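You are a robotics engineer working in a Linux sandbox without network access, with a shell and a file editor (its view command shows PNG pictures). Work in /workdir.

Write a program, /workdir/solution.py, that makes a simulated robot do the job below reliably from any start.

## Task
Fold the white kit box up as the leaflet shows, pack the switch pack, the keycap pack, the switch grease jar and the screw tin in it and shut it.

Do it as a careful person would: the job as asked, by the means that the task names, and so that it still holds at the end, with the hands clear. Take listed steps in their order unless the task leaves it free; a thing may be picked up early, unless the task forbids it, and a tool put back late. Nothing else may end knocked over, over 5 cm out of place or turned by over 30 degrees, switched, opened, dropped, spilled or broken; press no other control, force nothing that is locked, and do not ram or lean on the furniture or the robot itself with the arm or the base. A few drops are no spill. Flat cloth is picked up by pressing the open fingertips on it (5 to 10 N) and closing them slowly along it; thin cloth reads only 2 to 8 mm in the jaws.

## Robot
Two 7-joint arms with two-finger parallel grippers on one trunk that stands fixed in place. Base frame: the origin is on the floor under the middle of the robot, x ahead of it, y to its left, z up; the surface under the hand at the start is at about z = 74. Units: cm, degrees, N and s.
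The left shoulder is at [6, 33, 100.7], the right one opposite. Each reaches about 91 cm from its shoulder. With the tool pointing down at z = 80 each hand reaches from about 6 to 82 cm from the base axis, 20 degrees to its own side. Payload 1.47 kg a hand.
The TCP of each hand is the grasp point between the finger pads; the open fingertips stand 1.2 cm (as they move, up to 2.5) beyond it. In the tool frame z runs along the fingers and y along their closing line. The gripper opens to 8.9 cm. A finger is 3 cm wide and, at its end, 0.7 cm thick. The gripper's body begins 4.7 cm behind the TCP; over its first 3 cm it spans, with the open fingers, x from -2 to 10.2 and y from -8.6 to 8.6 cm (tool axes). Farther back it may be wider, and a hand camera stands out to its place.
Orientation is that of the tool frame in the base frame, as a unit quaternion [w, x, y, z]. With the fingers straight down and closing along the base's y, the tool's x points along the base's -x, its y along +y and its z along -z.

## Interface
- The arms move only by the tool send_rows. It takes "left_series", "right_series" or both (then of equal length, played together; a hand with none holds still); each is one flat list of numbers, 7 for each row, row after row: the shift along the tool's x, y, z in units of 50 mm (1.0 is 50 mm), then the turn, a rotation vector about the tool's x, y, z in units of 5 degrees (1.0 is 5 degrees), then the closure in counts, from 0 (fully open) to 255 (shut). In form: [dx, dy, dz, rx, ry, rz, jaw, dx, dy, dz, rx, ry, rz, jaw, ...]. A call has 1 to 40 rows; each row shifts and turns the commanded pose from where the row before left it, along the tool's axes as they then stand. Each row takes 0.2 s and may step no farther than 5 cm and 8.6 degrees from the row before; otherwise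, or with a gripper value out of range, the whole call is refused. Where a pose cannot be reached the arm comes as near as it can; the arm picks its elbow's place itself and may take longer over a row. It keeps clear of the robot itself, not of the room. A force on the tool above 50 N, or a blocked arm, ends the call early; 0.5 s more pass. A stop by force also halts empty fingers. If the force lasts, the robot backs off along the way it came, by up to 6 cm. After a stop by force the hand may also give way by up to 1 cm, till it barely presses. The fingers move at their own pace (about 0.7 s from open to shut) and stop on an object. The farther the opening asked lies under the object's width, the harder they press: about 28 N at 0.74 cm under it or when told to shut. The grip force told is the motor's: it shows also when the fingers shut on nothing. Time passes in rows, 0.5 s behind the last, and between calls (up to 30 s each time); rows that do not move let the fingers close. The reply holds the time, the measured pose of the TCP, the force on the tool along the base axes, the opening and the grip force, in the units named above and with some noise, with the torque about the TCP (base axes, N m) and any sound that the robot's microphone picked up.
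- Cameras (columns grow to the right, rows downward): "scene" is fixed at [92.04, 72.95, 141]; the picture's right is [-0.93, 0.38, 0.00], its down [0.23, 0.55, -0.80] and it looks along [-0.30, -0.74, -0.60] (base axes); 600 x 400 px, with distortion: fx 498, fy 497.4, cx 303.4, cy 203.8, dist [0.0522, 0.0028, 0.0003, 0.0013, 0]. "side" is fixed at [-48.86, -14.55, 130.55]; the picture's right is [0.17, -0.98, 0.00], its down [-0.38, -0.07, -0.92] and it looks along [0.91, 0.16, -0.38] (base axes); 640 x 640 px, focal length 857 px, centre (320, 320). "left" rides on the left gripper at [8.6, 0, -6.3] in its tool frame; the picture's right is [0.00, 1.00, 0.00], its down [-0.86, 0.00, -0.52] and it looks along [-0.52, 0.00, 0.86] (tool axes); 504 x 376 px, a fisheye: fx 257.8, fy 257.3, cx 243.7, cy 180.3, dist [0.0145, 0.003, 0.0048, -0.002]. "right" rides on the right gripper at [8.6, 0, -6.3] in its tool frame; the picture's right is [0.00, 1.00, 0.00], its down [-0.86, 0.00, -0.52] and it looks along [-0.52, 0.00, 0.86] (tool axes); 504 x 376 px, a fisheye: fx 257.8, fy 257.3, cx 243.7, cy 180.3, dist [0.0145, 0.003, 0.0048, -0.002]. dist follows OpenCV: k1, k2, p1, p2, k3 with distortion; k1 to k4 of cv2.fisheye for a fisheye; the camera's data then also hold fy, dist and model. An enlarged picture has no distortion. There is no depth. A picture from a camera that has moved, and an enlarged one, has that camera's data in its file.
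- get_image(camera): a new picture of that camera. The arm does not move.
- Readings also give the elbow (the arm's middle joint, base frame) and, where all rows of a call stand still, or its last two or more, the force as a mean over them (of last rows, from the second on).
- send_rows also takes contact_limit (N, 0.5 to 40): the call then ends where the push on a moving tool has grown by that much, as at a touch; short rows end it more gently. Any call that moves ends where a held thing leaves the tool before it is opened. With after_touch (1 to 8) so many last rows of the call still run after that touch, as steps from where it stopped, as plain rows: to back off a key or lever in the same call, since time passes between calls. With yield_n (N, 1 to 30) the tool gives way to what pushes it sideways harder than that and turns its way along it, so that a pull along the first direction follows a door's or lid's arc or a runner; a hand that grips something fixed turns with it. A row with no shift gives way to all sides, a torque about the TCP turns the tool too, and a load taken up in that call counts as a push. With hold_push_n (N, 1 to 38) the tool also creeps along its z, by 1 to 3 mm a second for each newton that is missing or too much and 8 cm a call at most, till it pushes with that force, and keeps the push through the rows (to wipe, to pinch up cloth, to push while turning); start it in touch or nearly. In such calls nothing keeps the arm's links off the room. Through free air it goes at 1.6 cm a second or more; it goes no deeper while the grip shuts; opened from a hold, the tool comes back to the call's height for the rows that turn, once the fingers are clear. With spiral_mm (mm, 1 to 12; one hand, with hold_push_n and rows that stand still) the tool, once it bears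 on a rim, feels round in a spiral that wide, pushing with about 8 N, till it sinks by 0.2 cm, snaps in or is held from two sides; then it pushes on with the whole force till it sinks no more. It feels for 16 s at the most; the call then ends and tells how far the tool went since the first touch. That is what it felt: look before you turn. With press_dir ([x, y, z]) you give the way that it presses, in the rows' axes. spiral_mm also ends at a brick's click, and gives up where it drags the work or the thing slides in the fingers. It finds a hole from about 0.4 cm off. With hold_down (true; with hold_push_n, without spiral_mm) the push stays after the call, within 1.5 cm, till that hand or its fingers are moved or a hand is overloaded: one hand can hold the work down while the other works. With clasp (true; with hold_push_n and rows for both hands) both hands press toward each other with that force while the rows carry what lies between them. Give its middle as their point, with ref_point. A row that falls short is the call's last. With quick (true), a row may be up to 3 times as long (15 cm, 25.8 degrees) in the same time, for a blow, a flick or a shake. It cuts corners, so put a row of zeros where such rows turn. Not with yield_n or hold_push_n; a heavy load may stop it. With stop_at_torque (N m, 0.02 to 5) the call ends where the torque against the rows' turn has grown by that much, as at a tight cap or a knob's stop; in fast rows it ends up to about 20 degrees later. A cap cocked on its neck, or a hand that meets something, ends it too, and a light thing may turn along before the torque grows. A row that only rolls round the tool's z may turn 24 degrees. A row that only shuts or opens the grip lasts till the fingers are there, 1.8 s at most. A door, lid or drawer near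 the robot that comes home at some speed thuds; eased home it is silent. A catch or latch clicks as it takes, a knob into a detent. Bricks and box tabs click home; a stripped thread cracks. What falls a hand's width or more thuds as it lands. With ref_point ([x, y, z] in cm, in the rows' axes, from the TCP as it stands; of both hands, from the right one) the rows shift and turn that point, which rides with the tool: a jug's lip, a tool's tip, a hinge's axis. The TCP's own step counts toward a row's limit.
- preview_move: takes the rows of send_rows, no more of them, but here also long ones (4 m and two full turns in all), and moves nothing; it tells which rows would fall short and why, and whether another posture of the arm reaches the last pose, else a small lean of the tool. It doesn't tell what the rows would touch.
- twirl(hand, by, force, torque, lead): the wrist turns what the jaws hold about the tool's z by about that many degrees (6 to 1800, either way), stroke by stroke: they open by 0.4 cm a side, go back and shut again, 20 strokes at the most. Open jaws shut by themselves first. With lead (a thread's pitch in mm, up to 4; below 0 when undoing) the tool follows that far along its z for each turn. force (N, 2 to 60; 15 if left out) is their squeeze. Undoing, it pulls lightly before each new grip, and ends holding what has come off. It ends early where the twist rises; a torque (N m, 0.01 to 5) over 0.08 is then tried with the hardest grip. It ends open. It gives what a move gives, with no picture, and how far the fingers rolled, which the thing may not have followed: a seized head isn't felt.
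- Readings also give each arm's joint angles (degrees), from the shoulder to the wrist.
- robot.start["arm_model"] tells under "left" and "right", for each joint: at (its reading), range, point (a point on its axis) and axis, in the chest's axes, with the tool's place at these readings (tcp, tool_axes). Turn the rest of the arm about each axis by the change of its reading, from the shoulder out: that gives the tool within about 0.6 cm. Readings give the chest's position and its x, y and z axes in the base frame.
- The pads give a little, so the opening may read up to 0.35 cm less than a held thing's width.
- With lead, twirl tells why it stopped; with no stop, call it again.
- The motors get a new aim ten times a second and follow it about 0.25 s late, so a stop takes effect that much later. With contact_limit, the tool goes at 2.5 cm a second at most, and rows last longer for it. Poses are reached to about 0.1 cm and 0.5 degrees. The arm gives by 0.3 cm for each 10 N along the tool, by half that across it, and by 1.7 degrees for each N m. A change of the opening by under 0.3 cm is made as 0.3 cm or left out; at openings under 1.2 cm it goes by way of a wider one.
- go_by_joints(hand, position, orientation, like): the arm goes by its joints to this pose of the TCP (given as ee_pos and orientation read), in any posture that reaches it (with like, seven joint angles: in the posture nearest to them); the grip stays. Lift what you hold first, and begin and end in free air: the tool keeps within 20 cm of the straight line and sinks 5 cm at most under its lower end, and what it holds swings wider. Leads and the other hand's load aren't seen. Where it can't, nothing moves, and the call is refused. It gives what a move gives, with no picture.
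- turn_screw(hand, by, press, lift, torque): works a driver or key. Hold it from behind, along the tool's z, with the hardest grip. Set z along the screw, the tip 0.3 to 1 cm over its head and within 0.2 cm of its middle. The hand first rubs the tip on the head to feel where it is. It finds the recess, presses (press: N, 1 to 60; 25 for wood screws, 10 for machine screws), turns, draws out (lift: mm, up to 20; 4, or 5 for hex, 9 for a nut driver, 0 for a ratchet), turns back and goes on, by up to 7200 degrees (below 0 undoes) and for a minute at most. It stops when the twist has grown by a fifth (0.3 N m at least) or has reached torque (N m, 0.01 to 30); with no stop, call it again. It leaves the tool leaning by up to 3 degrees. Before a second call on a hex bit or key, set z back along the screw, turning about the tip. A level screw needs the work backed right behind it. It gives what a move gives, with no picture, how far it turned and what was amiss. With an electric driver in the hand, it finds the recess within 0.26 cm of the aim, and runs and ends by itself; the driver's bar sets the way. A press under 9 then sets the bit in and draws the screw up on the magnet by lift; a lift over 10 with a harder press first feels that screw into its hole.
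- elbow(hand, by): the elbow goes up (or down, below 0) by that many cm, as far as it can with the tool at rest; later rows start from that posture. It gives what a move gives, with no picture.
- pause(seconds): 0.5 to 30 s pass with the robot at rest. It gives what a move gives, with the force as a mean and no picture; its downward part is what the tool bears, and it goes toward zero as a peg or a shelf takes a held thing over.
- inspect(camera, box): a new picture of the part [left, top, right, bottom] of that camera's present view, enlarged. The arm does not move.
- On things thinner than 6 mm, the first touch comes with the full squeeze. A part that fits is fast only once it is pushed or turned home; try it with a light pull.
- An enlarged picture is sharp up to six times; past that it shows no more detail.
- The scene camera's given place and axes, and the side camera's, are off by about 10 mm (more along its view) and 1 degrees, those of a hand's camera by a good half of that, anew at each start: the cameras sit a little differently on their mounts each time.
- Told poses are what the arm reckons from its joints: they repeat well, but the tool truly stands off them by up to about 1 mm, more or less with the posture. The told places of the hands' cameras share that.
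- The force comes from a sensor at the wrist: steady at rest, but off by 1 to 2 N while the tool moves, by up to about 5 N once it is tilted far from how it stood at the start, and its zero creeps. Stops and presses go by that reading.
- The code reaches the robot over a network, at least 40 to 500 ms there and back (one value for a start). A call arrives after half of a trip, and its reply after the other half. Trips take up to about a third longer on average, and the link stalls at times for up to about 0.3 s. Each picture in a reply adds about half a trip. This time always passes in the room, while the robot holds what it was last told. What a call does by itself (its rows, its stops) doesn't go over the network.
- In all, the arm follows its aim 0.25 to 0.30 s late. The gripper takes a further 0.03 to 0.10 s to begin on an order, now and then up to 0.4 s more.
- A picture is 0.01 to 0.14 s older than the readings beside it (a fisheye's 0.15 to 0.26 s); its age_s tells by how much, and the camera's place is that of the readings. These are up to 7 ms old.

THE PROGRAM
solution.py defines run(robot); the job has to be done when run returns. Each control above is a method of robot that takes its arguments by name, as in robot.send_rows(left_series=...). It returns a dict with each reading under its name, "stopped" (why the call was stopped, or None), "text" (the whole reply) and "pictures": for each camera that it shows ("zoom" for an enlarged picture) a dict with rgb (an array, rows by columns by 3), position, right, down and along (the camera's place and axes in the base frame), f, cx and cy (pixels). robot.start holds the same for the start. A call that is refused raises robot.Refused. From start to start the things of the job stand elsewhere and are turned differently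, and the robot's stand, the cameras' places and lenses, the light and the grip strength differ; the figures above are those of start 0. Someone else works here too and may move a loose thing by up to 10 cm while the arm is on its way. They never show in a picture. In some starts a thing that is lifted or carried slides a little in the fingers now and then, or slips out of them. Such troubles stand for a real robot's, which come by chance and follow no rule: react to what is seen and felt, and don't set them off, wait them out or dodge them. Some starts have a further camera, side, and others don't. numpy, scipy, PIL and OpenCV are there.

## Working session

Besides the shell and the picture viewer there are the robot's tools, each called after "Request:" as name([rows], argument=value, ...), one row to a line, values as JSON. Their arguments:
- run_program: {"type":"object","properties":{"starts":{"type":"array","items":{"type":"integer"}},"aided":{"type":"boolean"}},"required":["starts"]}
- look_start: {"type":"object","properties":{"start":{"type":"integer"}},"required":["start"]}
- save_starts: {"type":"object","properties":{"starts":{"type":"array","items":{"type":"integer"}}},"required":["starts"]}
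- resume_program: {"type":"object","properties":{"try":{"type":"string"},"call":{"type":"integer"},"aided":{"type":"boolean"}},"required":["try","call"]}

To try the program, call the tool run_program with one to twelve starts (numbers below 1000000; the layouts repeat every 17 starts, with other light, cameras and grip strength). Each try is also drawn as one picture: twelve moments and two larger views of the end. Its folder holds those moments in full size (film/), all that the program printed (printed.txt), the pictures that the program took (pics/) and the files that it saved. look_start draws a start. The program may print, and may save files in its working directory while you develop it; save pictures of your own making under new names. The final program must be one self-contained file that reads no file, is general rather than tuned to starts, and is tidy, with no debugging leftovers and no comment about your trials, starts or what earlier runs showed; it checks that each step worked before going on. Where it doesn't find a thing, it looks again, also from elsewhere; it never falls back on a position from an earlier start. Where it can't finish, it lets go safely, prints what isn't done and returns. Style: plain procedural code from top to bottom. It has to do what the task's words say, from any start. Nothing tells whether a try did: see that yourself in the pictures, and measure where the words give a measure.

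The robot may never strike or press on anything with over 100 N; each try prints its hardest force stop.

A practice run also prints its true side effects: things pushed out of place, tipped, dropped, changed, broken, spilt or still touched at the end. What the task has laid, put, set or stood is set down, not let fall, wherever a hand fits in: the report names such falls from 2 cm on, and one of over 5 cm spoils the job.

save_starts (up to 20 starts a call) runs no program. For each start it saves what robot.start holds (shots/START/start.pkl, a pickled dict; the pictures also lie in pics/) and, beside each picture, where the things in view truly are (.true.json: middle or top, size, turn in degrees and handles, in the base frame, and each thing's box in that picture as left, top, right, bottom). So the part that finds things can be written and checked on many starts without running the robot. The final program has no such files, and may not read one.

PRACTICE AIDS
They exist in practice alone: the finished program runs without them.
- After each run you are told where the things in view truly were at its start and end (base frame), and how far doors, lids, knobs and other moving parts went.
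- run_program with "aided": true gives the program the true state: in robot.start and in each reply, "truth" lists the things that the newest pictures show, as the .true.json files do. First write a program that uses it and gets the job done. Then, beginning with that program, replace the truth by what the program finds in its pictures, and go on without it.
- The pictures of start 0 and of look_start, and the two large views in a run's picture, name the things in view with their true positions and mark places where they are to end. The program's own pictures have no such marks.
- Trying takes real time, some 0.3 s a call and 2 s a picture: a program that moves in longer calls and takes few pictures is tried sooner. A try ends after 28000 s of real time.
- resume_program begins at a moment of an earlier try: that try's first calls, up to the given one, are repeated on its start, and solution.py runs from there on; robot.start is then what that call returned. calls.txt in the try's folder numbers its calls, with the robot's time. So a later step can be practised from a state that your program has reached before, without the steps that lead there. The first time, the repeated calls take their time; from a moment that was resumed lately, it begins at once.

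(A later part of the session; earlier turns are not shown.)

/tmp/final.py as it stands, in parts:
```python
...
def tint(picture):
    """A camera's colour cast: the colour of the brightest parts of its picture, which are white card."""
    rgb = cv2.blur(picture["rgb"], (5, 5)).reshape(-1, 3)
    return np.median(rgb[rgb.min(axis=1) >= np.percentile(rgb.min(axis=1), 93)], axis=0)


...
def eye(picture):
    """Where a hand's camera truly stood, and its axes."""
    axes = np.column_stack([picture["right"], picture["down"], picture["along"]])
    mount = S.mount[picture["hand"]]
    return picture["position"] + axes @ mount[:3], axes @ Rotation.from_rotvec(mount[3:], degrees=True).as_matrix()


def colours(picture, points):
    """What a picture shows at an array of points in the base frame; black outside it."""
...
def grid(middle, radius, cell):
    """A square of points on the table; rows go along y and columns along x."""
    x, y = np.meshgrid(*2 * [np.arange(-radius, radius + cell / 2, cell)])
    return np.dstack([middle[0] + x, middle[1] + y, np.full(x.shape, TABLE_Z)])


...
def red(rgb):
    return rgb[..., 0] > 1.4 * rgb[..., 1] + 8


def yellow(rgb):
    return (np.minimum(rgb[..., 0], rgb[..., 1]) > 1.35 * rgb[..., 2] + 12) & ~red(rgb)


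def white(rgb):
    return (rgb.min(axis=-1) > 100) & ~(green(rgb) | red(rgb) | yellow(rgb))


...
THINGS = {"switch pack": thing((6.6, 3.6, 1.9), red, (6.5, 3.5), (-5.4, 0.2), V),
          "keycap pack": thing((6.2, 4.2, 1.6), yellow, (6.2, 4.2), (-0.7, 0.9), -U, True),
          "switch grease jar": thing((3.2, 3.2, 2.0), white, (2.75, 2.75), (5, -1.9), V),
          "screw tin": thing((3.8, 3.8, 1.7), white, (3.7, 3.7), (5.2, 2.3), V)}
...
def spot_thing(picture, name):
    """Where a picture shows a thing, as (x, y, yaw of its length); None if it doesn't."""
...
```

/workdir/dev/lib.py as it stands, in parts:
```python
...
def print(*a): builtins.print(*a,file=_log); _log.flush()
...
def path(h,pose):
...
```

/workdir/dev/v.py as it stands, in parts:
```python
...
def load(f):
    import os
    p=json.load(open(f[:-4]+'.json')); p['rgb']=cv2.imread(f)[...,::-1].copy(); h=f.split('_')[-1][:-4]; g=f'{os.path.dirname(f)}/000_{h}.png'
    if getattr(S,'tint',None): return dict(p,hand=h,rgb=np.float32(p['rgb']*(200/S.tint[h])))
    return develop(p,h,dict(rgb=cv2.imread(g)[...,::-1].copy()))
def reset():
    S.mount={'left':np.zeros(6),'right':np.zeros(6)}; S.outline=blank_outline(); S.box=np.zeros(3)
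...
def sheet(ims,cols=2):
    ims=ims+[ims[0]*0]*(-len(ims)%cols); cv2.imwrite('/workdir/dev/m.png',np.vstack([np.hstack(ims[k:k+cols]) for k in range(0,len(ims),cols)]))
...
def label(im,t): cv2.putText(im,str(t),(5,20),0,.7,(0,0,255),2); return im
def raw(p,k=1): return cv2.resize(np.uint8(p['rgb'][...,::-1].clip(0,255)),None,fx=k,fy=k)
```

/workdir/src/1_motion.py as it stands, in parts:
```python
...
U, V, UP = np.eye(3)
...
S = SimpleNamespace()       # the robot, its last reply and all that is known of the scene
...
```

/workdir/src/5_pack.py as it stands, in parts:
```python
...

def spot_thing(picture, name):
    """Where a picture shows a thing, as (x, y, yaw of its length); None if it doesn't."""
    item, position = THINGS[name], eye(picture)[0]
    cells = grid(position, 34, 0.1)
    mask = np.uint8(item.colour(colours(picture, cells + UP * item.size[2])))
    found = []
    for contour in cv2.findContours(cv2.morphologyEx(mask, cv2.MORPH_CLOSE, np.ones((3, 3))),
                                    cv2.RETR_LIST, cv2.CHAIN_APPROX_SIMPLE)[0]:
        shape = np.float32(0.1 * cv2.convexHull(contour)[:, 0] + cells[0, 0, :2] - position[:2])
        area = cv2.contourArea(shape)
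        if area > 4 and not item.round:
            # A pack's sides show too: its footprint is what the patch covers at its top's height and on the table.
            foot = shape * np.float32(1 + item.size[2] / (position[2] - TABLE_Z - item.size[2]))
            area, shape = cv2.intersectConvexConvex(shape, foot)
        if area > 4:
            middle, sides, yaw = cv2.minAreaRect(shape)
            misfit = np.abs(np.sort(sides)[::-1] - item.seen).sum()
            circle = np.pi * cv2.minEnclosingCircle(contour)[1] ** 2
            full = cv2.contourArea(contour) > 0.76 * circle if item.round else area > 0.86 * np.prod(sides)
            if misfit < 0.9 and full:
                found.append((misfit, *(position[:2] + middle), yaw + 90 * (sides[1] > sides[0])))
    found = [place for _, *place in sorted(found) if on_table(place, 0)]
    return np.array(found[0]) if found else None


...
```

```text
truly, at the start (base frame, cm): white kit box middle [45.2, -9.0, 74.1], turned -112.0 degrees; switch pack middle [75.8, 23.5, 74.9], turned 83.0 degrees; white kit box inside top [45.3, -9.1, 74.3], turned -112.0 degrees; keycap pack middle [70.3, 5.0, 74.8], turned 160.0 degrees; switch grease jar middle [66.5, 11.8, 75.0], turned -86.0 degrees; screw tin middle [58.0, 10.2, 74.8], turned -146.0 degrees; white kit box right lid wing middle [56.5, -26.0, 74.1], turned to 0.0 degrees (shut 90.0, open 0.0); white kit box right back ear middle [48.3, -23.8, 74.1], turned to 0.0 degrees (shut 90.0, open 0.0); white kit box lid middle [60.6, -15.3, 74.1], turned to -0.0 degrees (shut 90.0, open 0.0); white kit box lid flap middle [67.6, -18.1, 74.1], turned to 0.0 degrees (shut 90.0, open 0.0); white kit box back wall middle [53.1, -12.2, 74.1], turned to -0.0 degrees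 (shut 90.0, open 0.0); white kit box right side middle [40.4, -20.7, 74.1], turned to 0.0 degrees (shut 90.0, open 0.0); white kit box left lid wing middle [65.1, -4.7, 74.1], turned to 0.0 degrees (shut 90.0, open 0.0); white kit box left back ear middle [57.8, -0.6, 74.1], turned to 0.0 degrees (shut 90.0, open 0.0); white kit box right front ear middle [32.3, -17.4, 74.1], turned to -0.0 degrees (shut 90.0, open 0.0); white kit box left front ear middle [41.8, 5.9, 74.1], turned to -0.0 degrees (shut 90.0, open 0.0)
truly, at the end (base frame, cm): white kit box middle [40.8, -6.7, 74.1], turned -130.0 degrees; switch pack middle [44.6, -2.7, 75.2], turned 141.0 degrees; white kit box inside top [41.0, -6.8, 74.3], turned -130.0 degrees; keycap pack middle [42.1, -6.6, 75.1], turned -39.0 degrees; switch grease jar middle [36.3, -9.4, 75.3], turned -95.0 degrees; screw tin middle [39.4, -12.3, 75.1], turned -154.0 degrees; white kit box lid middle [41.4, -7.2, 79.0], turned to 91.8 degrees (shut 90.0, open 0.0); white kit box wall top middle [36.3, -3.0, 79.0], turned to 81.8 degrees (shut 90.0, open 0.0); white kit box lid flap middle [37.0, -3.5, 77.2], turned to 87.7 degrees (shut 90.0, open 0.0); white kit box inner wall middle [36.6, -3.2, 76.7], turned to 97.3 degrees (shut 90.0, open 0.0); white kit box front wall middle [36.1, -2.8, 76.6], turned to 89.4 degrees (shut 90.0, open 0.0); white kit box back wall middle [45.7, -10.7, 76.6], turned to 87.3 degrees (shut 90.0, open 0.0); white kit box left lid wing middle [47.3, 0.5, 77.3], turned to 89.6 degrees (shut 90.0, open 0.0); white kit box right lid wing middle [34.9, -14.5, 77.3], turned to 87.7 degrees (shut 90.0, open 0.0); white kit box left front ear middle [41.0, 2.6, 76.6], turned to 89.6 degrees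 (shut 90.0, open 0.0); white kit box right front ear middle [31.7, -8.6, 76.6], turned to 89.6 degrees (shut 90.0, open 0.0)
truly, parts that move: white kit box right lid wing turns from 90 (shut) to 0 (open) degrees: 0 at the start, 0 to 145.7 on the way, 87.7 at the end; white kit box right back ear turns from 90 (shut) to 0 (open) degrees: 0 at the start, -12 to 170.2 on the way, 89.6 at the end; white kit box lid turns from 90 (shut) to 0 (open) degrees: -0 at the start, -0.2 to 92.9 on the way, 91.8 at the end; white kit box lid flap turns from 90 (shut) to 0 (open) degrees: 0 at the start, 0 to 126.9 on the way, 87.7 at the end; white kit box back wall turns from 90 (shut) to 0 (open) degrees: -0 at the start, -0.1 to 87.3 on the way, 87.3 at the end; white kit box right side turns from 90 (shut) to 0 (open) degrees: 0 at the start, 0 to 140.3 on the way, 89.5 at the end; white kit box left lid wing turns from 90 (shut) to 0 (open) degrees: 0 at the start, 0 to 153.1 on the way, 89.6 at the end; white kit box left back ear turns from 90 (shut) to 0 (open) degrees: 0 at the start, -8.7 to 170.6 on the way, 89.4 at the end
The box is folded, packed and shut.

start 419: the program ran to its end; ended at 1016 s after 541 calls; force stops 0; side effects: none; picture: runs/074_start419/film.png
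truly, at the start (base frame, cm): white kit box middle [52.7, -7.2, 74.1], turned -139.0 degrees; switch pack middle [65.8, 9.1, 74.9], turned -143.0 degrees; white kit box inside top [52.8, -7.3, 74.3], turned -139.0 degrees; keycap pack middle [67.2, 19.9, 74.8], turned -39.0 degrees; switch grease jar middle [60.6, 12.9, 75.0], turned -80.0 degrees; screw tin middle [54.8, 16.1, 74.8], turned -49.0 degrees; white kit box right side middle [43.2, -15.4, 74.1], turned to 0.0 degrees (shut 90.0, open 0.0); white kit box right front ear middle [37.5, -8.8, 74.1], turned to -0.0 degrees (shut 90.0, open 0.0); white kit box front wall middle [47.1, -0.7, 74.1], turned to -0.0 degrees (shut 90.0, open 0.0); white kit box wall top middle [45.3, 1.4, 74.1], turned to -0.0 degrees (shut 90.0, open 0.0); white kit box inner wall middle [43.6, 3.4, 74.1], turned to -0.0 degrees (shut 90.0, open 0.0); white kit box right back ear middle [48.8, -21.9, 74.1], turned to 0.0 degrees (shut 90.0, open 0.0); white kit box back wall middle [58.3, -13.7, 74.1], turned to -0.0 degrees (shut 90.0, open 0.0); white kit box left side middle [62.2, 1.0, 74.1], turned to 0.0 degrees (shut 90.0, open 0.0); white kit box left front ear middle [56.5, 7.6, 74.1], turned to -0.0 degrees (shut 90.0, open 0.0); white kit box right lid wing middle [55.1, -27.5, 74.1], turned to 0.0 degrees (shut 90.0, open 0.0)
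truly, at the end (base frame, cm): white kit box middle [37.0, -5.3, 74.1], turned -125.0 degrees; switch pack middle [40.3, -1.2, 75.2], turned 145.0 degrees; white kit box inside top [37.1, -5.4, 74.3], turned -125.0 degrees; keycap pack middle [38.1, -5.4, 75.1], turned -35.0 degrees; switch grease jar middle [32.5, -8.4, 75.3], turned -86.0 degrees; screw tin middle [35.8, -11.1, 75.1], turned -54.0 degrees; white kit box lid middle [37.6, -5.7, 79.0], turned to 92.0 degrees (shut 90.0, open 0.0); white kit box wall top middle [32.2, -1.9, 79.0], turned to 81.6 degrees (shut 90.0, open 0.0); white kit box lid flap middle [32.9, -2.4, 77.1], turned to 87.5 degrees (shut 90.0, open 0.0); white kit box inner wall middle [32.5, -2.1, 76.7], turned to 97.5 degrees (shut 90.0, open 0.0); white kit box back wall middle [42.1, -8.9, 76.6], turned to 87.3 degrees (shut 90.0, open 0.0); white kit box front wall middle [31.9, -1.7, 76.6], turned to 89.5 degrees (shut 90.0, open 0.0); white kit box right lid wing middle [31.6, -13.5, 77.3], turned to 87.7 degrees (shut 90.0, open 0.0); white kit box left lid wing middle [43.0, 2.4, 77.3], turned to 89.2 degrees (shut 90.0, open 0.0); white kit box right front ear middle [28.0, -7.8, 76.6], turned to 89.6 degrees (shut 90.0, open 0.0); white kit box right back ear middle [37.4, -14.8, 76.6], turned to 89.4 degrees (shut 90.0, open 0.0)
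truly, parts that move: white kit box right side turns from 90 (shut) to 0 (open) degrees: 0 at the start, 0 to 139.6 on the way, 89.5 at the end; white kit box right front ear turns from 90 (shut) to 0 (open) degrees: -0 at the start, -10.5 to 129.6 on the way, 89.6 at the end; white kit box front wall turns from 90 (shut) to 0 (open) degrees: -0 at the start, -0 to 90 on the way, 89.5 at the end; white kit box wall top turns from 90 (shut) to 0 (open) degrees: -0 at the start, -0.8 to 97.9 on the way, 81.6 at the end; white kit box inner wall turns from 90 (shut) to 0 (open) degrees: -0 at the start, -1 to 109.3 on the way, 97.5 at the end; white kit box right back ear turns from 90 (shut) to 0 (open) degrees: 0 at the start, -10.5 to 169.4 on the way, 89.4 at the end; white kit box back wall turns from 90 (shut) to 0 (open) degrees: -0 at the start, -0.4 to 87.3 on the way, 87.3 at the end; white kit box left side turns from 90 (shut) to 0 (open) degrees: 0 at the start, 0 to 138.9 on the way, 89.5 at the end
The front wall does not stand as it should yet.
The box is folded, packed and shut.

start 520: the program ran to its end; ended at 1121 s after 572 calls; force stops 0; side effects: none; picture: runs/074_start520/film.png
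truly, at the start (base frame, cm): white kit box middle [51.4, -8.5, 74.1], turned -124.0 degrees; switch pack middle [84.7, 17.5, 74.9], turned 153.0 degrees; white kit box inside top [51.6, -8.6, 74.3], turned -124.0 degrees; keycap pack middle [70.6, 19.6, 74.8], turned -62.0 degrees; switch grease jar middle [69.2, 8.7, 75.0], turned -55.0 degrees; screw tin middle [73.4, 1.8, 74.8], turned 36.0 degrees; white kit box right side middle [44.5, -19.0, 74.1], turned to 0.0 degrees (shut 90.0, open 0.0); white kit box right front ear middle [37.2, -14.1, 74.1], turned to -0.0 degrees (shut 90.0, open 0.0); white kit box front wall middle [44.3, -3.8, 74.1], turned to -0.0 degrees (shut 90.0, open 0.0); white kit box wall top middle [42.0, -2.3, 74.1], turned to -0.0 degrees (shut 90.0, open 0.0); white kit box right back ear middle [51.6, -23.7, 74.1], turned to 0.0 degrees (shut 90.0, open 0.0); white kit box inner wall middle [39.7, -0.8, 74.1], turned to -0.0 degrees (shut 90.0, open 0.0); white kit box back wall middle [58.6, -13.3, 74.1], turned to -0.0 degrees (shut 90.0, open 0.0); white kit box right lid wing middle [59.2, -27.4, 74.1], turned to 0.0 degrees (shut 90.0, open 0.0); white kit box left side middle [58.4, 1.9, 74.1], turned to 0.0 degrees (shut 90.0, open 0.0); white kit box left front ear middle [51.1, 6.8, 74.1], turned to -0.0 degrees (shut 90.0, open 0.0)
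truly, at the end (base frame, cm): white kit box middle [44.8, -10.6, 74.1], turned -129.0 degrees; switch pack middle [48.4, -6.5, 75.2], turned 141.0 degrees; white kit box inside top [45.0, -10.7, 74.3], turned -129.0 degrees; keycap pack middle [46.1, -10.6, 75.1], turned -39.0 degrees; switch grease jar middle [40.1, -13.4, 75.3], turned -64.0 degrees; screw tin middle [43.3, -16.2, 75.1], turned 26.0 degrees; white kit box lid middle [45.4, -11.0, 79.0], turned to 92.1 degrees (shut 90.0, open 0.0); white kit box wall top middle [40.3, -6.9, 79.0], turned to 81.4 degrees (shut 90.0, open 0.0); white kit box lid flap middle [41.0, -7.4, 77.1], turned to 87.5 degrees (shut 90.0, open 0.0); white kit box inner wall middle [40.6, -7.1, 76.7], turned to 97.7 degrees (shut 90.0, open 0.0); white kit box front wall middle [40.1, -6.7, 76.6], turned to 89.5 degrees (shut 90.0, open 0.0); white kit box back wall middle [49.7, -14.5, 76.6], turned to 87.3 degrees (shut 90.0, open 0.0); white kit box right lid wing middle [39.0, -18.4, 77.3], turned to 87.7 degrees (shut 90.0, open 0.0); white kit box left lid wing middle [51.3, -3.3, 77.3], turned to 89.4 degrees (shut 90.0, open 0.0); white kit box right front ear middle [35.7, -12.5, 76.6], turned to 89.6 degrees (shut 90.0, open 0.0); white kit box left front ear middle [44.9, -1.3, 76.6], turned to 89.6 degrees (shut 90.0, open 0.0)
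truly, parts that move: white kit box right side turns from 90 (shut) to 0 (open) degrees: 0 at the start, 0 to 138.2 on the way, 89.5 at the end; white kit box right front ear turns from 90 (shut) to 0 (open) degrees: -0 at the start, -7.6 to 129.9 on the way, 89.6 at the end; white kit box front wall turns from 90 (shut) to 0 (open) degrees: -0 at the start, -0 to 92.7 on the way, 89.5 at the end; white kit box wall top turns from 90 (shut) to 0 (open) degrees: -0 at the start, -0.6 to 98.1 on the way, 81.4 at the end; white kit box right back ear turns from 90 (shut) to 0 (open) degrees: 0 at the start, -7.6 to 170.4 on the way, 90.1 at the end; white kit box inner wall turns from 90 (shut) to 0 (open) degrees: -0 at the start, -0.4 to 108 on the way, 97.7 at the end; white kit box back wall turns from 90 (shut) to 0 (open) degrees: -0 at the start, -0.1 to 87.3 on the way, 87.3 at the end; white kit box right lid wing turns from 90 (shut) to 0 (open) degrees: 0 at the start, 0 to 144.4 on the way, 87.7 at the end
The box is folded, packed and shut.

start 621: the program ran to its end; ended at 1035 s after 569 calls; force stops 0; side effects: none; picture: runs/074_start621/film.png
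truly, at the start (base frame, cm): white kit box middle [53.4, -11.2, 74.1], turned -141.0 degrees; switch pack middle [73.4, 1.1, 74.9], turned -156.0 degrees; white kit box inside top [53.5, -11.4, 74.3], turned -141.0 degrees; keycap pack middle [87.6, 13.3, 74.8], turned -11.0 degrees; switch grease jar middle [70.0, 16.4, 75.0], turned -173.0 degrees; screw tin middle [77.6, 17.8, 74.8], turned 48.0 degrees; white kit box right side middle [43.7, -19.2, 74.1], turned to 0.0 degrees (shut 90.0, open 0.0); white kit box right front ear middle [38.2, -12.4, 74.1], turned to -0.0 degrees (shut 90.0, open 0.0); white kit box right back ear middle [49.1, -25.8, 74.1], turned to 0.0 degrees (shut 90.0, open 0.0); white kit box front wall middle [48.0, -4.6, 74.1], turned to -0.0 degrees (shut 90.0, open 0.0); white kit box wall top middle [46.3, -2.5, 74.1], turned to -0.0 degrees (shut 90.0, open 0.0); white kit box back wall middle [58.8, -17.9, 74.1], turned to -0.0 degrees (shut 90.0, open 0.0); white kit box inner wall middle [44.6, -0.4, 74.1], turned to -0.0 degrees (shut 90.0, open 0.0); white kit box right lid wing middle [55.2, -31.6, 74.1], turned to 0.0 degrees (shut 90.0, open 0.0); white kit box left front ear middle [57.7, 3.5, 74.1], turned to -0.0 degrees (shut 90.0, open 0.0); white kit box lid middle [63.9, -24.1, 74.1], turned to -0.0 degrees (shut 90.0, open 0.0)
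truly, at the end (base frame, cm): white kit box middle [44.6, -10.6, 74.1], turned -130.0 degrees; switch pack middle [48.0, -6.6, 75.2], turned -40.0 degrees; white kit box inside top [44.7, -10.7, 74.3], turned -130.0 degrees; keycap pack middle [45.7, -10.7, 75.1], turned 141.0 degrees; switch grease jar middle [40.1, -13.5, 75.3], turned 177.0 degrees; screw tin middle [43.1, -16.2, 75.1], turned 45.0 degrees; white kit box lid middle [45.1, -11.0, 79.0], turned to 91.8 degrees (shut 90.0, open 0.0); white kit box wall top middle [40.1, -6.9, 79.0], turned to 81.7 degrees (shut 90.0, open 0.0); white kit box lid flap middle [40.7, -7.4, 77.1], turned to 87.7 degrees (shut 90.0, open 0.0); white kit box inner wall middle [40.4, -7.1, 76.7], turned to 97.4 degrees (shut 90.0, open 0.0); white kit box front wall middle [39.8, -6.6, 76.6], turned to 89.5 degrees (shut 90.0, open 0.0); white kit box back wall middle [49.4, -14.6, 76.6], turned to 87.3 degrees (shut 90.0, open 0.0); white kit box right lid wing middle [38.7, -18.4, 77.3], turned to 87.7 degrees (shut 90.0, open 0.0); white kit box left lid wing middle [51.1, -3.4, 77.3], turned to 90.1 degrees (shut 90.0, open 0.0); white kit box right front ear middle [35.5, -12.5, 76.6], turned to 89.6 degrees (shut 90.0, open 0.0); white kit box left front ear middle [44.7, -1.3, 76.6], turned to 89.6 degrees (shut 90.0, open 0.0)
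truly, parts that move: white kit box right side turns from 90 (shut) to 0 (open) degrees: 0 at the start, 0 to 137.9 on the way, 89.5 at the end; white kit box right front ear turns from 90 (shut) to 0 (open) degrees: -0 at the start, -7.1 to 130.4 on the way, 89.6 at the end; white kit box right back ear turns from 90 (shut) to 0 (open) degrees: 0 at the start, -7.1 to 171.4 on the way, 89.8 at the end; white kit box front wall turns from 90 (shut) to 0 (open) degrees: -0 at the start, -0 to 93.1 on the way, 89.5 at the end; white kit box wall top turns from 90 (shut) to 0 (open) degrees: -0 at the start, -0.2 to 98.5 on the way, 81.7 at the end; white kit box back wall turns from 90 (shut) to 0 (open) degrees: -0 at the start, -0.1 to 87.3 on the way, 87.3 at the end; white kit box inner wall turns from 90 (shut) to 0 (open) degrees: -0 at the start, -0 to 109 on the way, 97.4 at the end; white kit box right lid wing turns from 90 (shut) to 0 (open) degrees: 0 at the start, 0 to 140.9 on the way, 87.7 at the end
The box is folded, packed and shut.
```

```bash
cd /workdir; ls runs/074_start114/pics | tail -50 | grep png | tr '\n' ' '; tail -75 runs/074_start114/calls.txt | tr '\n' ';'; cat dev/v.py | head -60
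```

```text
549_left.png 557_left.png 560_left.png 563_left.png 568_left.png 572_left.png 575_left.png 578_left.png 581_left.png 585_left.png 589_left.png 593_left.png 596_left.png 600_left.png 603_left.png 608_left.png 612_left.png 615_left.png 619_left.png 622_left.png 625_left.png 629_left.png 632_left.png 635_left.png 639_left.png 514 937.6 s send_rows;515 937.7 s get_image;516 940.5 s send_rows;517 941.3 s send_rows;518 942.1 s send_rows;519 942.2 s get_image;520 945.8 s send_rows;521 946.6 s send_rows;522 946.7 s get_image;523 949.3 s send_rows;524 950.1 s send_rows;525 950.2 s get_image;526 952.9 s send_rows;527 953.7 s send_rows;528 953.8 s get_image;529 957.4 s send_rows;530 958.2 s send_rows;531 959.1 s send_rows;532 959.1 s get_image;533 961.7 s send_rows;534 962.5 s send_rows;535 963.3 s send_rows;536 963.4 s get_image;537 966.1 s send_rows;538 966.9 s send_rows;539 967.8 s send_rows;540 967.8 s get_image;541 971.5 s send_rows;542 972.3 s send_rows;543 972.4 s get_image;544 974.9 s send_rows;545 975.7 s send_rows;546 976.5 s send_rows;547 976.6 s get_image;548 979.4 s send_rows;549 980.2 s send_rows;550 980.3 s get_image;551 983.9 s send_rows;552 984.7 s send_rows;553 985.5 s send_rows;554 985.6 s get_image;555 988.1 s send_rows;556 989.0 s send_rows;557 989.8 s send_rows;558 989.9 s get_image;559 992.6 s send_rows;560 993.4 s send_rows;561 993.5 s get_image;562 997.1 s send_rows;563 997.9 s send_rows;564 998.7 s send_rows;565 998.8 s get_image;566 1001.3 s send_rows;567 1002.2 s send_rows;568 1002.2 s get_image;569 1005.0 s send_rows;570 1005.8 s send_rows;571 1005.9 s get_image;572 1009.5 s send_rows;573 1010.3 s send_rows;574 1011.1 s send_rows;575 1011.2 s get_image;576 1013.7 s send_rows;577 1014.5 s send_rows;578 1014.6 s get_image;579 1017.4 s send_rows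;580 1018.2 s send_rows;581 1018.2 s get_image;582 1021.9 s send_rows;583 1022.7 s send_rows;584 1023.5 s send_rows;585 1023.6 s get_image;586 1024.7 s send_rows;587 1026.1 s send_rows;588 1027.1 s send_rows;import sys,json,glob,pickle,time; sys.path.insert(0,'/workdir/dev')
for f in sorted(glob.glob('/workdir/src/[0-9]_*.py')): exec(open(f).read())
np.set_printoptions(precision=2,suppress=True,linewidth=200)
def develop(p,h,first=None): return dict(p,hand=h,rgb=np.float32(p['rgb']*(200/tint(first or p))))
def load(f):
    import os
    p=json.load(open(f[:-4]+'.json')); p['rgb']=cv2.imread(f)[...,::-1].copy(); h=f.split('_')[-1][:-4]; g=f'{os.path.dirname(f)}/000_{h}.png'
    if getattr(S,'tint',None): return dict(p,hand=h,rgb=np.float32(p['rgb']*(200/S.tint[h])))
    return develop(p,h,dict(rgb=cv2.imread(g)[...,::-1].copy()))
def reset():
    S.mount={'left':np.zeros(6),'right':np.zeros(6)}; S.outline=blank_outline(); S.box=np.zeros(3)
def draw(p):
    im=cv2.resize(np.uint8(p['rgb'][...,::-1].clip(0,255)),None,fx=1.5,fy=1.5)
    rays,pts,ns=sightings(p,.4); m=misses(p,rays,pts,ns)
    def px(d):
        r=np.hypot(d[:,0],d[:,1]); a=np.arctan2(r,d[:,2]); s=a*np.polyval([*p['dist'][::-1],1],a*a)/r
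        return (np.c_[p['cx']+p['f']*d[:,0]*s,p['cy']+p['fy']*d[:,1]*s]+.5)*1.5
    o=np.vstack(list(S.outline.values())); pos,ax=eye(p)
    for q in px((placed(o[:,:3],S.box)-pos)@ax): cv2.circle(im,tuple(int(x) for x in q),1,(255,0,0),-1)
    for q,e in zip(px(rays),m): cv2.circle(im,tuple(int(x) for x in q),2,(0,255,0) if abs(e)<.15 else (0,0,255),-1)
    return im
def sheet(ims,cols=2):
    ims=ims+[ims[0]*0]*(-len(ims)%cols); cv2.imwrite('/workdir/dev/m.png',np.vstack([np.hstack(ims[k:k+cols]) for k in range(0,len(ims),cols)]))
def calls(run):
    run=glob.glob(f'/workdir/runs/{run}')[0]; return [int(f[-7:-4]) for f in sorted(glob.glob(run+'/p[0-9]*.pkl'))]
def state(run,n):
    ns=calls(run); run=glob.glob(f'/workdir/runs/{run}')[0]; d=pickle.load(open(f'{run}/p{n:03d}.pkl','rb')); S.box,S.mount,S.outline,S.angle=d['box'],d['mount'],d['outline'],d['angle']; S.truth=d['truth']; S.tint=d.get('tint')
    fs=sorted((f for f in glob.glob(run+'/pics/*.png') if '/000_' not in f),key=lambda f:int(f.split('/')[-1].split('_')[0]))
    return load(fs[ns.index(n)-len(ns)])
def label(im,t): cv2.putText(im,str(t),(5,20),0,.7,(0,0,255),2); return im
def raw(p,k=1): return cv2.resize(np.uint8(p['rgb'][...,::-1].clip(0,255)),None,fx=k,fy=k)
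```

```bash
cd /workdir; cat > /tmp/a.py <<'E'
exec(open('/workdir/dev/v.py').read())
d='/workdir/runs/074_start114/pics/'
S.tint={h:tint(dict(rgb=cv2.imread(d+f'000_{h}.png')[...,::-1].copy())) for h in ('left','right')}
reset()
S.table=np.array([0,0,0.]); 
on_table=lambda p,m: True
ims=[]
for n in (549,557,560,563,568,572):
    p=load(d+f'{n}_left.png'); print(n,p['position'],spot_thing(p,'screw tin'))
    ims.append(label(raw(p),n))
sheet(ims,3)
E
python /tmp/a.py; cat runs/074_start114/pics/560_left.json
```

```text
549 [64.99, 5.29, 92.01] [ 58.09  10.19 180.  ]
557 [72.75, 3.94, 99.65] None
560 [81.92, 14.72, 100.72] [ 54.49  13.51 172.88]
563 [60.45, 8.35, 91.91] None
568 [72.74, 3.87, 99.7] None
572 [81.83, 14.75, 100.74] [ 54.48  13.5  180.  ]
{"position": [81.92, 14.72, 100.72], "right": [-0.7028, -0.7055, -0.0909], "down": [-0.6738, 0.6193, 0.4032], "along": [-0.2282, 0.3447, -0.9105], "f": 257.8, "cx": 243.7, "cy": 180.3, "fy": 257.3, "dist": [0.0145, 0.003, 0.0048, -0.002], "model": "fisheye", "age_s": 0.212}
```

View /workdir/dev/m.png

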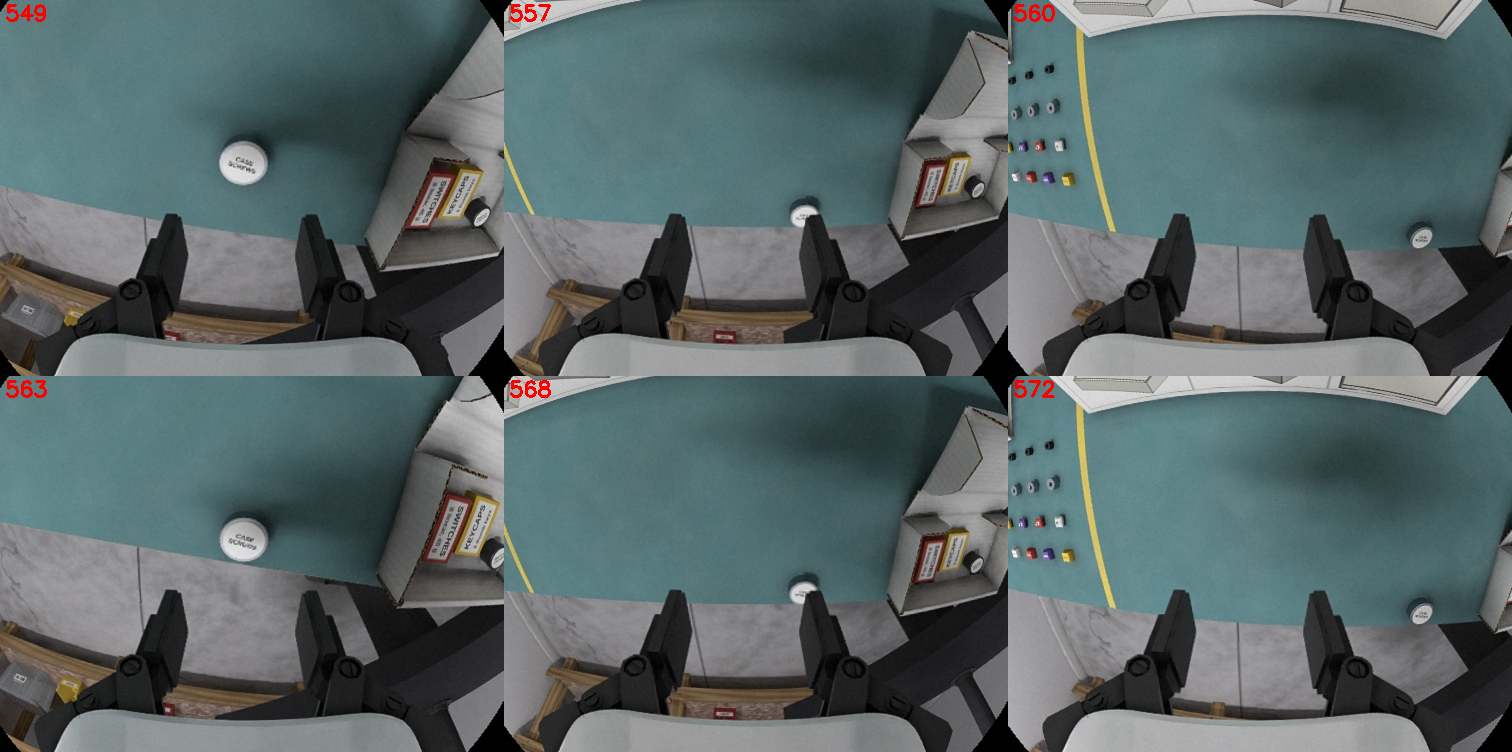

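```bash
cd /workdir; cat > /tmp/b.py <<'E'
exec(open('/workdir/dev/v.py').read())
import os,re
on_table=lambda p,m: True
def disc(picture, name):
    item, position = THINGS[name], eye(picture)[0]
    cells = grid(position, 34, 0.1)
    rgb = colours(picture, cells + UP * item.size[2])
    out = np.hypot(*np.mgrid[-25:26, -25:26]) / 10 - item.seen[0] / 2
    def share(mask, first, last):
        ring = np.float32((out > first) & (out < last))
        return cv2.filter2D(np.float32(mask), -1, ring / ring.sum())
    top = white(rgb)
    around = ~(top | red(rgb) | yellow(rgb)) & (rgb.sum(axis=2) > 0)
    a,b=share(top, -0.5, -0.15),share(around, 0.15, 0.5)
    score = share(top,-0.5,0)+share(around,0,0.5)
    score=score*(a>0.7)*(b>0.5)
    best = np.unravel_index(score.argmax(), score.shape)
    return cells[best][:2], score[best], a[best], b[best]
res=[]
for d in sorted(glob.glob('/workdir/runs/07[24]_*')):
    d+='/pics/'
    S.tint={h:tint(dict(rgb=cv2.imread(d+f'000_{h}.png')[...,::-1].copy())) for h in ('left','right')}
    reset()
    for f in sorted(glob.glob(d+'*_left.png'))+sorted(glob.glob(d+'*_right.png'))[::4]:
        p=load(f); p['position']=np.array(p['position'])
        for name in ('switch grease jar','screw tin'):
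            res.append((f,name,p['position'],spot_thing(p,name),*disc(p,name)))
pickle.dump(res,open('/tmp/res.pkl','wb')); print(len(res))
E
time python /tmp/b.py; cat > /tmp/c.py <<'E'
import pickle,numpy as np
res=pickle.load(open('/tmp/res.pkl','rb'))
both=[r for r in res if r[3] is not None]
d=np.array([np.linalg.norm(r[3][:2]-r[4]) for r in both]); A=np.array([r[5:] for r in both]); far=np.array([np.linalg.norm(r[3][:2]-r[2][:2]) for r in both])
print(len(both),'agree',(d<0.5).sum(),np.percentile(d[d<.5],[50,90,99]))
for nm in ('jar','tin'):
  for lo,hi in((0,12),(12,22),(22,50)):
    m=np.array([nm in r[1] for r in both])&(d<.5)&(far>=lo)&(far<hi)
    print(nm,lo,hi,m.sum(),np.percentile(A[m],[0,5,50],axis=0).T.round(2).tolist(),np.percentile(d[m],[50,95]).round(2))
new=[r for r in res if r[3] is None and r[5]>0]
print(len(new),np.histogram([r[5] for r in new],np.arange(1.1,2.01,.1)))
E
python /tmp/c.py
```

```text
bash: 14614 Killed                     python /tmp/b.py

real	3m55.556s
user	1m2.674s
sys	0m59.087s
Traceback (most recent call last):
  File "/tmp/c.py", line 2, in <module>
    res=pickle.load(open('/tmp/res.pkl','rb'))
                    ~~~~^^^^^^^^^^^^^^^^^^^^^
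FileNotFoundError: [Errno 2] No such file or directory: '/tmp/res.pkl'
```

```bash
cd /workdir; nproc; sed -i 's/return cells\[best\]\[:2\], score/return cells[best][:2].copy(), score/' /tmp/b.py; time python /tmp/b.py; python /tmp/c.py
```

```text
2
Still running in the background as job /tmp/bash_jobs.1000/1fb5027941a9 (pid 14636).
```

```bash
cat /tmp/bash_jobs.1000/1fb5027941a9/stdout /tmp/bash_jobs.1000/1fb5027941a9/stderr
```

```text
2
2698
1189 agree 1180 [0.05000076 0.11960751 0.2446153 ]
jar 0 12 138 [[1.5, 1.67, 1.88], [0.76, 0.96, 1.0], [0.75, 0.84, 1.0]] [0.07 0.14]
jar 12 22 270 [[1.56, 1.75, 1.91], [0.83, 1.0, 1.0], [0.67, 0.92, 1.0]] [0.05 0.14]
jar 22 50 138 [[1.44, 1.62, 1.87], [0.87, 1.0, 1.0], [0.66, 0.72, 0.99]] [0.07 0.22]
tin 0 12 119 [[1.45, 1.67, 1.88], [0.82, 0.92, 1.0], [0.71, 0.81, 1.0]] [0.07 0.16]
tin 12 22 287 [[1.63, 1.69, 1.9], [0.73, 1.0, 1.0], [0.74, 0.88, 1.0]] [0.05 0.15]
tin 22 50 228 [[1.4, 1.67, 1.87], [0.75, 1.0, 1.0], [0.61, 0.88, 1.0]] [0.07 0.15]
1509 (array([  1,  41, 345, 677, 312,  67,  46,  19,   1]), array([1.1, 1.2, 1.3, 1.4, 1.5, 1.6, 1.7, 1.8, 1.9, 2. ]))

real	9m43.747s
user	8m34.325s
sys	1m0.491s
```

```bash
cd /workdir; cat > /tmp/c2.py <<'E'
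exec(open('/workdir/dev/v.py').read())
import os
res=pickle.load(open('/tmp/res.pkl','rb'))
new=sorted([r for r in res if (r[3] is None and r[5]>1.62) or (r[3] is not None and np.linalg.norm(r[3][:2]-r[4])>.5)],key=lambda r:-r[5])
print(len(new)); ims=[]; reset()
for r in new[:140]:
    d=os.path.dirname(r[0])+'/'
    S.tint={h:tint(dict(rgb=cv2.imread(d+f'000_{h}.png')[...,::-1].copy())) for h in ('left','right')}
    p=load(r[0]); p['position']=np.array(p['position'])
    im=np.uint8(colours(p,grid(r[4],4.5,.1)+UP*THINGS[r[1]].size[2]).clip(0,255))[...,::-1].copy()
    cv2.putText(im,('J' if 'jar' in r[1] else 'T')+('' if r[3] is None else '!')+f'{r[5]:.2f}',(1,11),0,.4,(0,0,255),1)
    cv2.putText(im,f'{r[6]:.2f} {r[7]:.2f}',(1,88),0,.4,(0,0,255),1); ims.append(im)
sheet(ims,14)
print([(r[0][-30:],r[5:]) for r in res if 'start114' in r[0] and 'tin' in r[1] and int(os.path.basename(r[0])[:3]) in (557,563,575)])
E
python /tmp/c2.py
```

```text
119
[('074_start114/pics/557_left.png', (np.float32(1.5220616), np.float32(0.7222222), np.float32(0.8595041))), ('074_start114/pics/563_left.png', (np.float32(1.6300893), np.float32(0.9074074), np.float32(0.8842975))), ('074_start114/pics/575_left.png', (np.float32(1.6119287), np.float32(0.8796296), np.float32(0.8842975)))]
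```

View /workdir/dev/m.png

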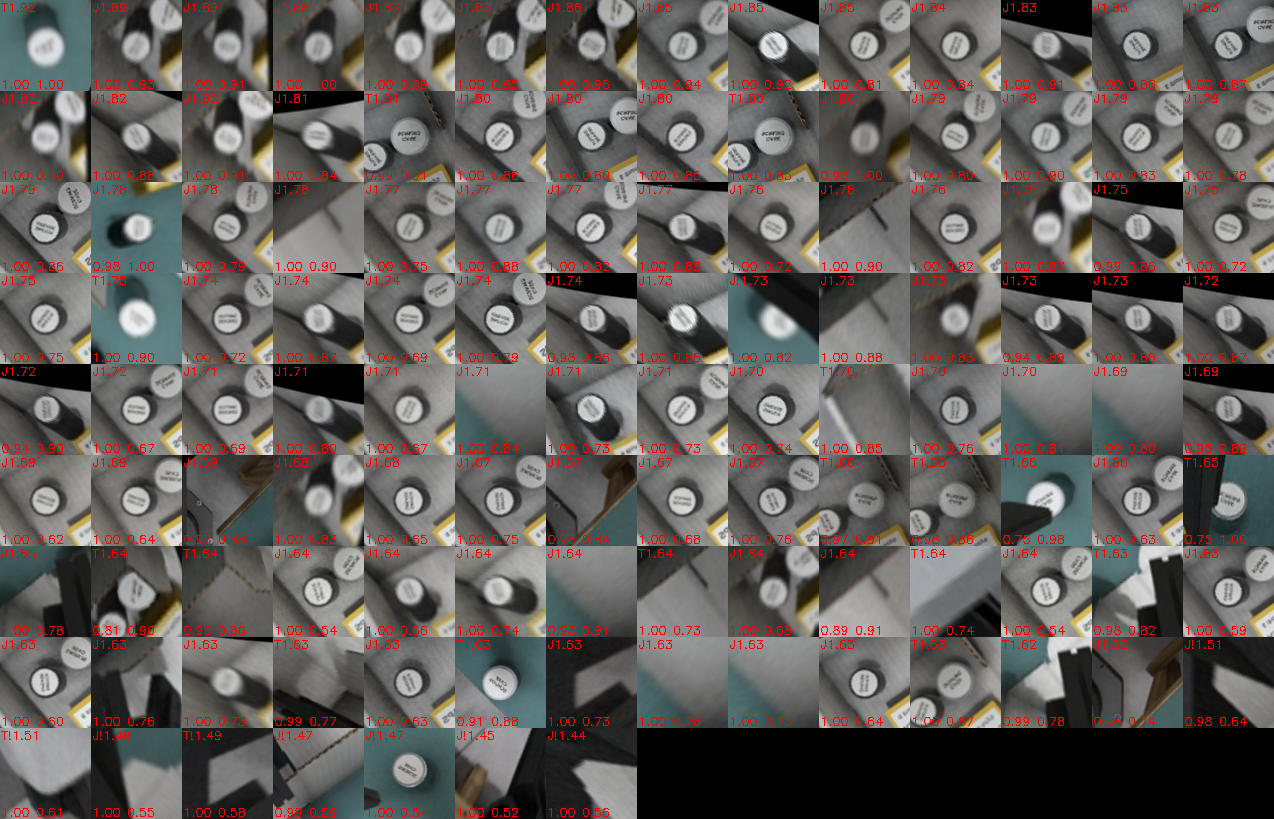

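```bash
cd /workdir; cat > /tmp/c3.py <<'E'
exec(open('/workdir/dev/v.py').read())
import os
ims=[]; reset()
for d in sorted(glob.glob('/workdir/runs/07[24]_*')):
    d+='/pics/'
    S.tint={h:tint(dict(rgb=cv2.imread(d+f'000_{h}.png')[...,::-1].copy())) for h in ('left','right')}
    fs=[f for f in sorted(glob.glob(d+'*_left.png')) if int(os.path.basename(f)[:3])>380 and 99<json.load(open(f[:-4]+'.json'))['position'][2] and json.load(open(f[:-4]+'.json'))['position'][1]>0]
    if not fs: print(d); continue
    p=load(fs[min(2,len(fs)-1)]); rgb=p['rgb']
    im=raw(p); im[red(rgb)]=(0,0,255); im[yellow(rgb)]=(0,255,255)
    ims.append(label(cv2.resize(im[70:330],None,fx=.6,fy=.6),d[-9:-6]))
sheet(ims,5)
E
python /tmp/c3.py
```

```text
(no output)
```

View /workdir/dev/m.png

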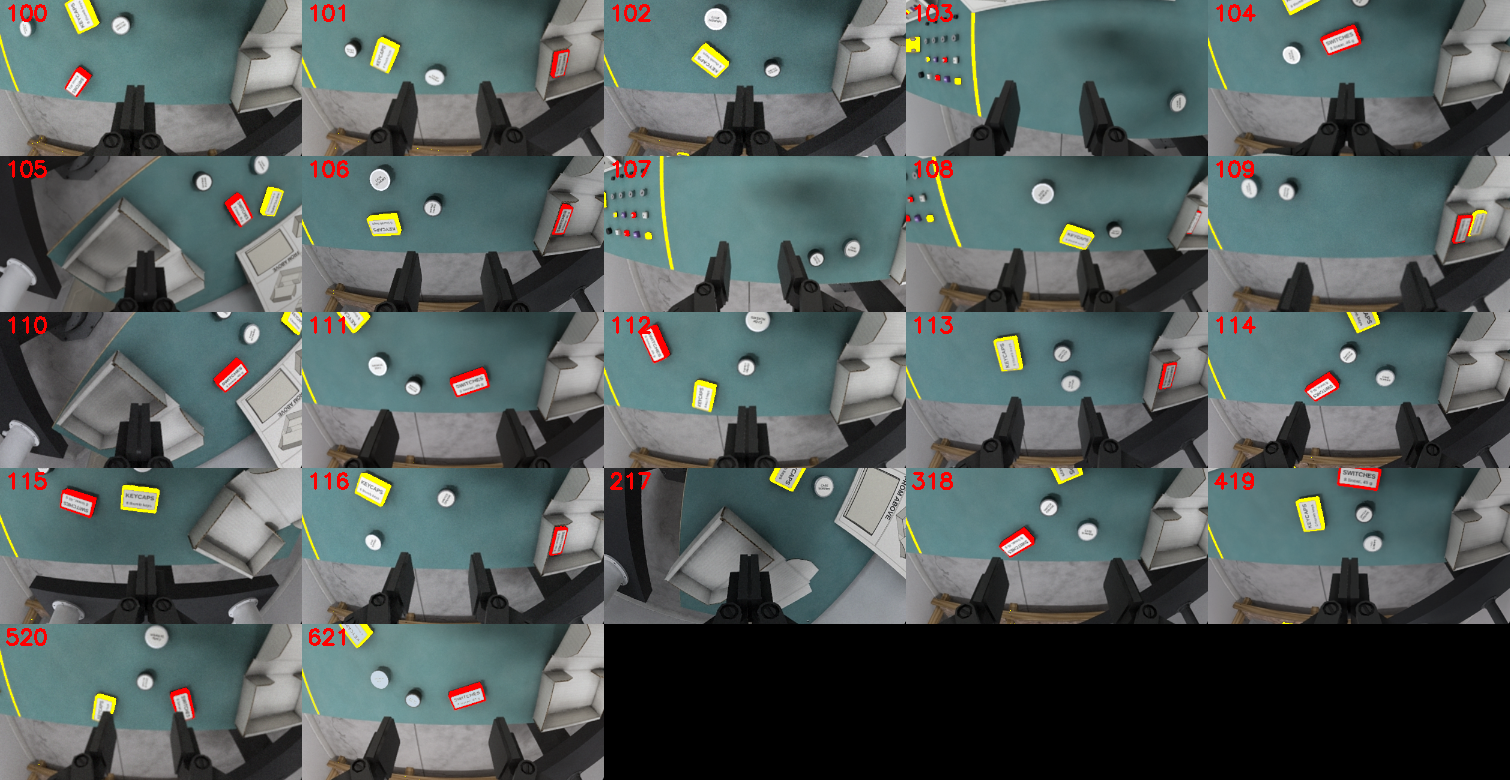

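```bash
cd /workdir; cp -r src /tmp/src_074; python - <<'E'
def sub(f,a,b):
    s=open(f).read(); assert s.count(a)==1,(f,a); open(f,'w').write(s.replace(a,b))
f='src/5_pack.py'
sub(f,'''def spot_thing(picture, name):
    """Where a picture shows a thing, as (x, y, yaw of its length); None if it doesn't."""
    item, position = THINGS[name], eye(picture)[0]
    cells = grid(position, 34, 0.1)
    mask = np.uint8(item.colour(colours(picture, cells + UP * item.size[2])))
    found = []
''','''def spot_thing(picture, name, darkest=0):
    """Where a picture shows a thing, as (x, y, yaw of its length); None if it doesn't."""
    item, position = THINGS[name], eye(picture)[0]
    cells = grid(position, 34, 0.1)
    rgb = colours(picture, cells + UP * item.size[2])
    mask = np.uint8(item.colour(rgb) & (rgb.min(axis=2) >= darkest))
    found = []
''')
E
cat > /tmp/b.py <<'E'
exec(open('/workdir/dev/v.py').read())
import os
on_table=lambda p,m: True
old=pickle.load(open('/tmp/res.pkl','rb')); res=[]; reset(); last=None
for r in old:
    if '_left' not in r[0]: continue
    d=os.path.dirname(r[0])+'/'
    if d!=last: S.tint={h:tint(dict(rgb=cv2.imread(d+f'000_{h}.png')[...,::-1].copy())) for h in ('left','right')}; last=d
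    if int(os.path.basename(r[0])[:3])<380 or r[3] is not None and len(res)%4: continue
    p=load(r[0]); p['position']=np.array(p['position'])
    res.append((r[0],r[1],p['position'],r[3],[spot_thing(p,r[1],k) for k in (130,160)]))
pickle.dump(res,open('/tmp/res2.pkl','wb')); print(len(res))
ims=[]
for r in res:
    if r[3] is None:
        for k,s in zip((130,160),r[4]):
            if s is not None:
                d=os.path.dirname(r[0])+'/'
                S.tint={h:tint(dict(rgb=cv2.imread(d+f'000_{h}.png')[...,::-1].copy())) for h in ('left','right')}
                p=load(r[0]); p['position']=np.array(p['position'])
                im=np.uint8(colours(p,grid(s,4.5,.1)+UP*THINGS[r[1]].size[2]).clip(0,255))[...,::-1].copy()
                cv2.putText(im,('J' if 'jar' in r[1] else 'T')+f'{k} {np.linalg.norm(s[:2]-r[2][:2]):.0f}',(1,11),0,.4,(0,0,255),1)
                cv2.putText(im,d[-9:-6]+' '+os.path.basename(r[0])[:3],(1,88),0,.4,(0,0,255),1); ims.append(im); break
print(len(ims)); sheet(ims[:168],14)
for k in (0,1):
    e=[np.linalg.norm(r[4][k][:2]-r[3][:2]) for r in res if r[3] is not None and r[4][k] is not None]
    print(k,len(e),sum(r[3] is not None for r in res),np.percentile(e,[50,95,100]))
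E
time python /tmp/b.py
```

```text
495
123
0 63 68 [0.05 0.08 0.11]
1 53 68 [ 0.05  0.12 15.67]
real	1m37.224s
user	1m28.717s
sys	0m11.347s
```

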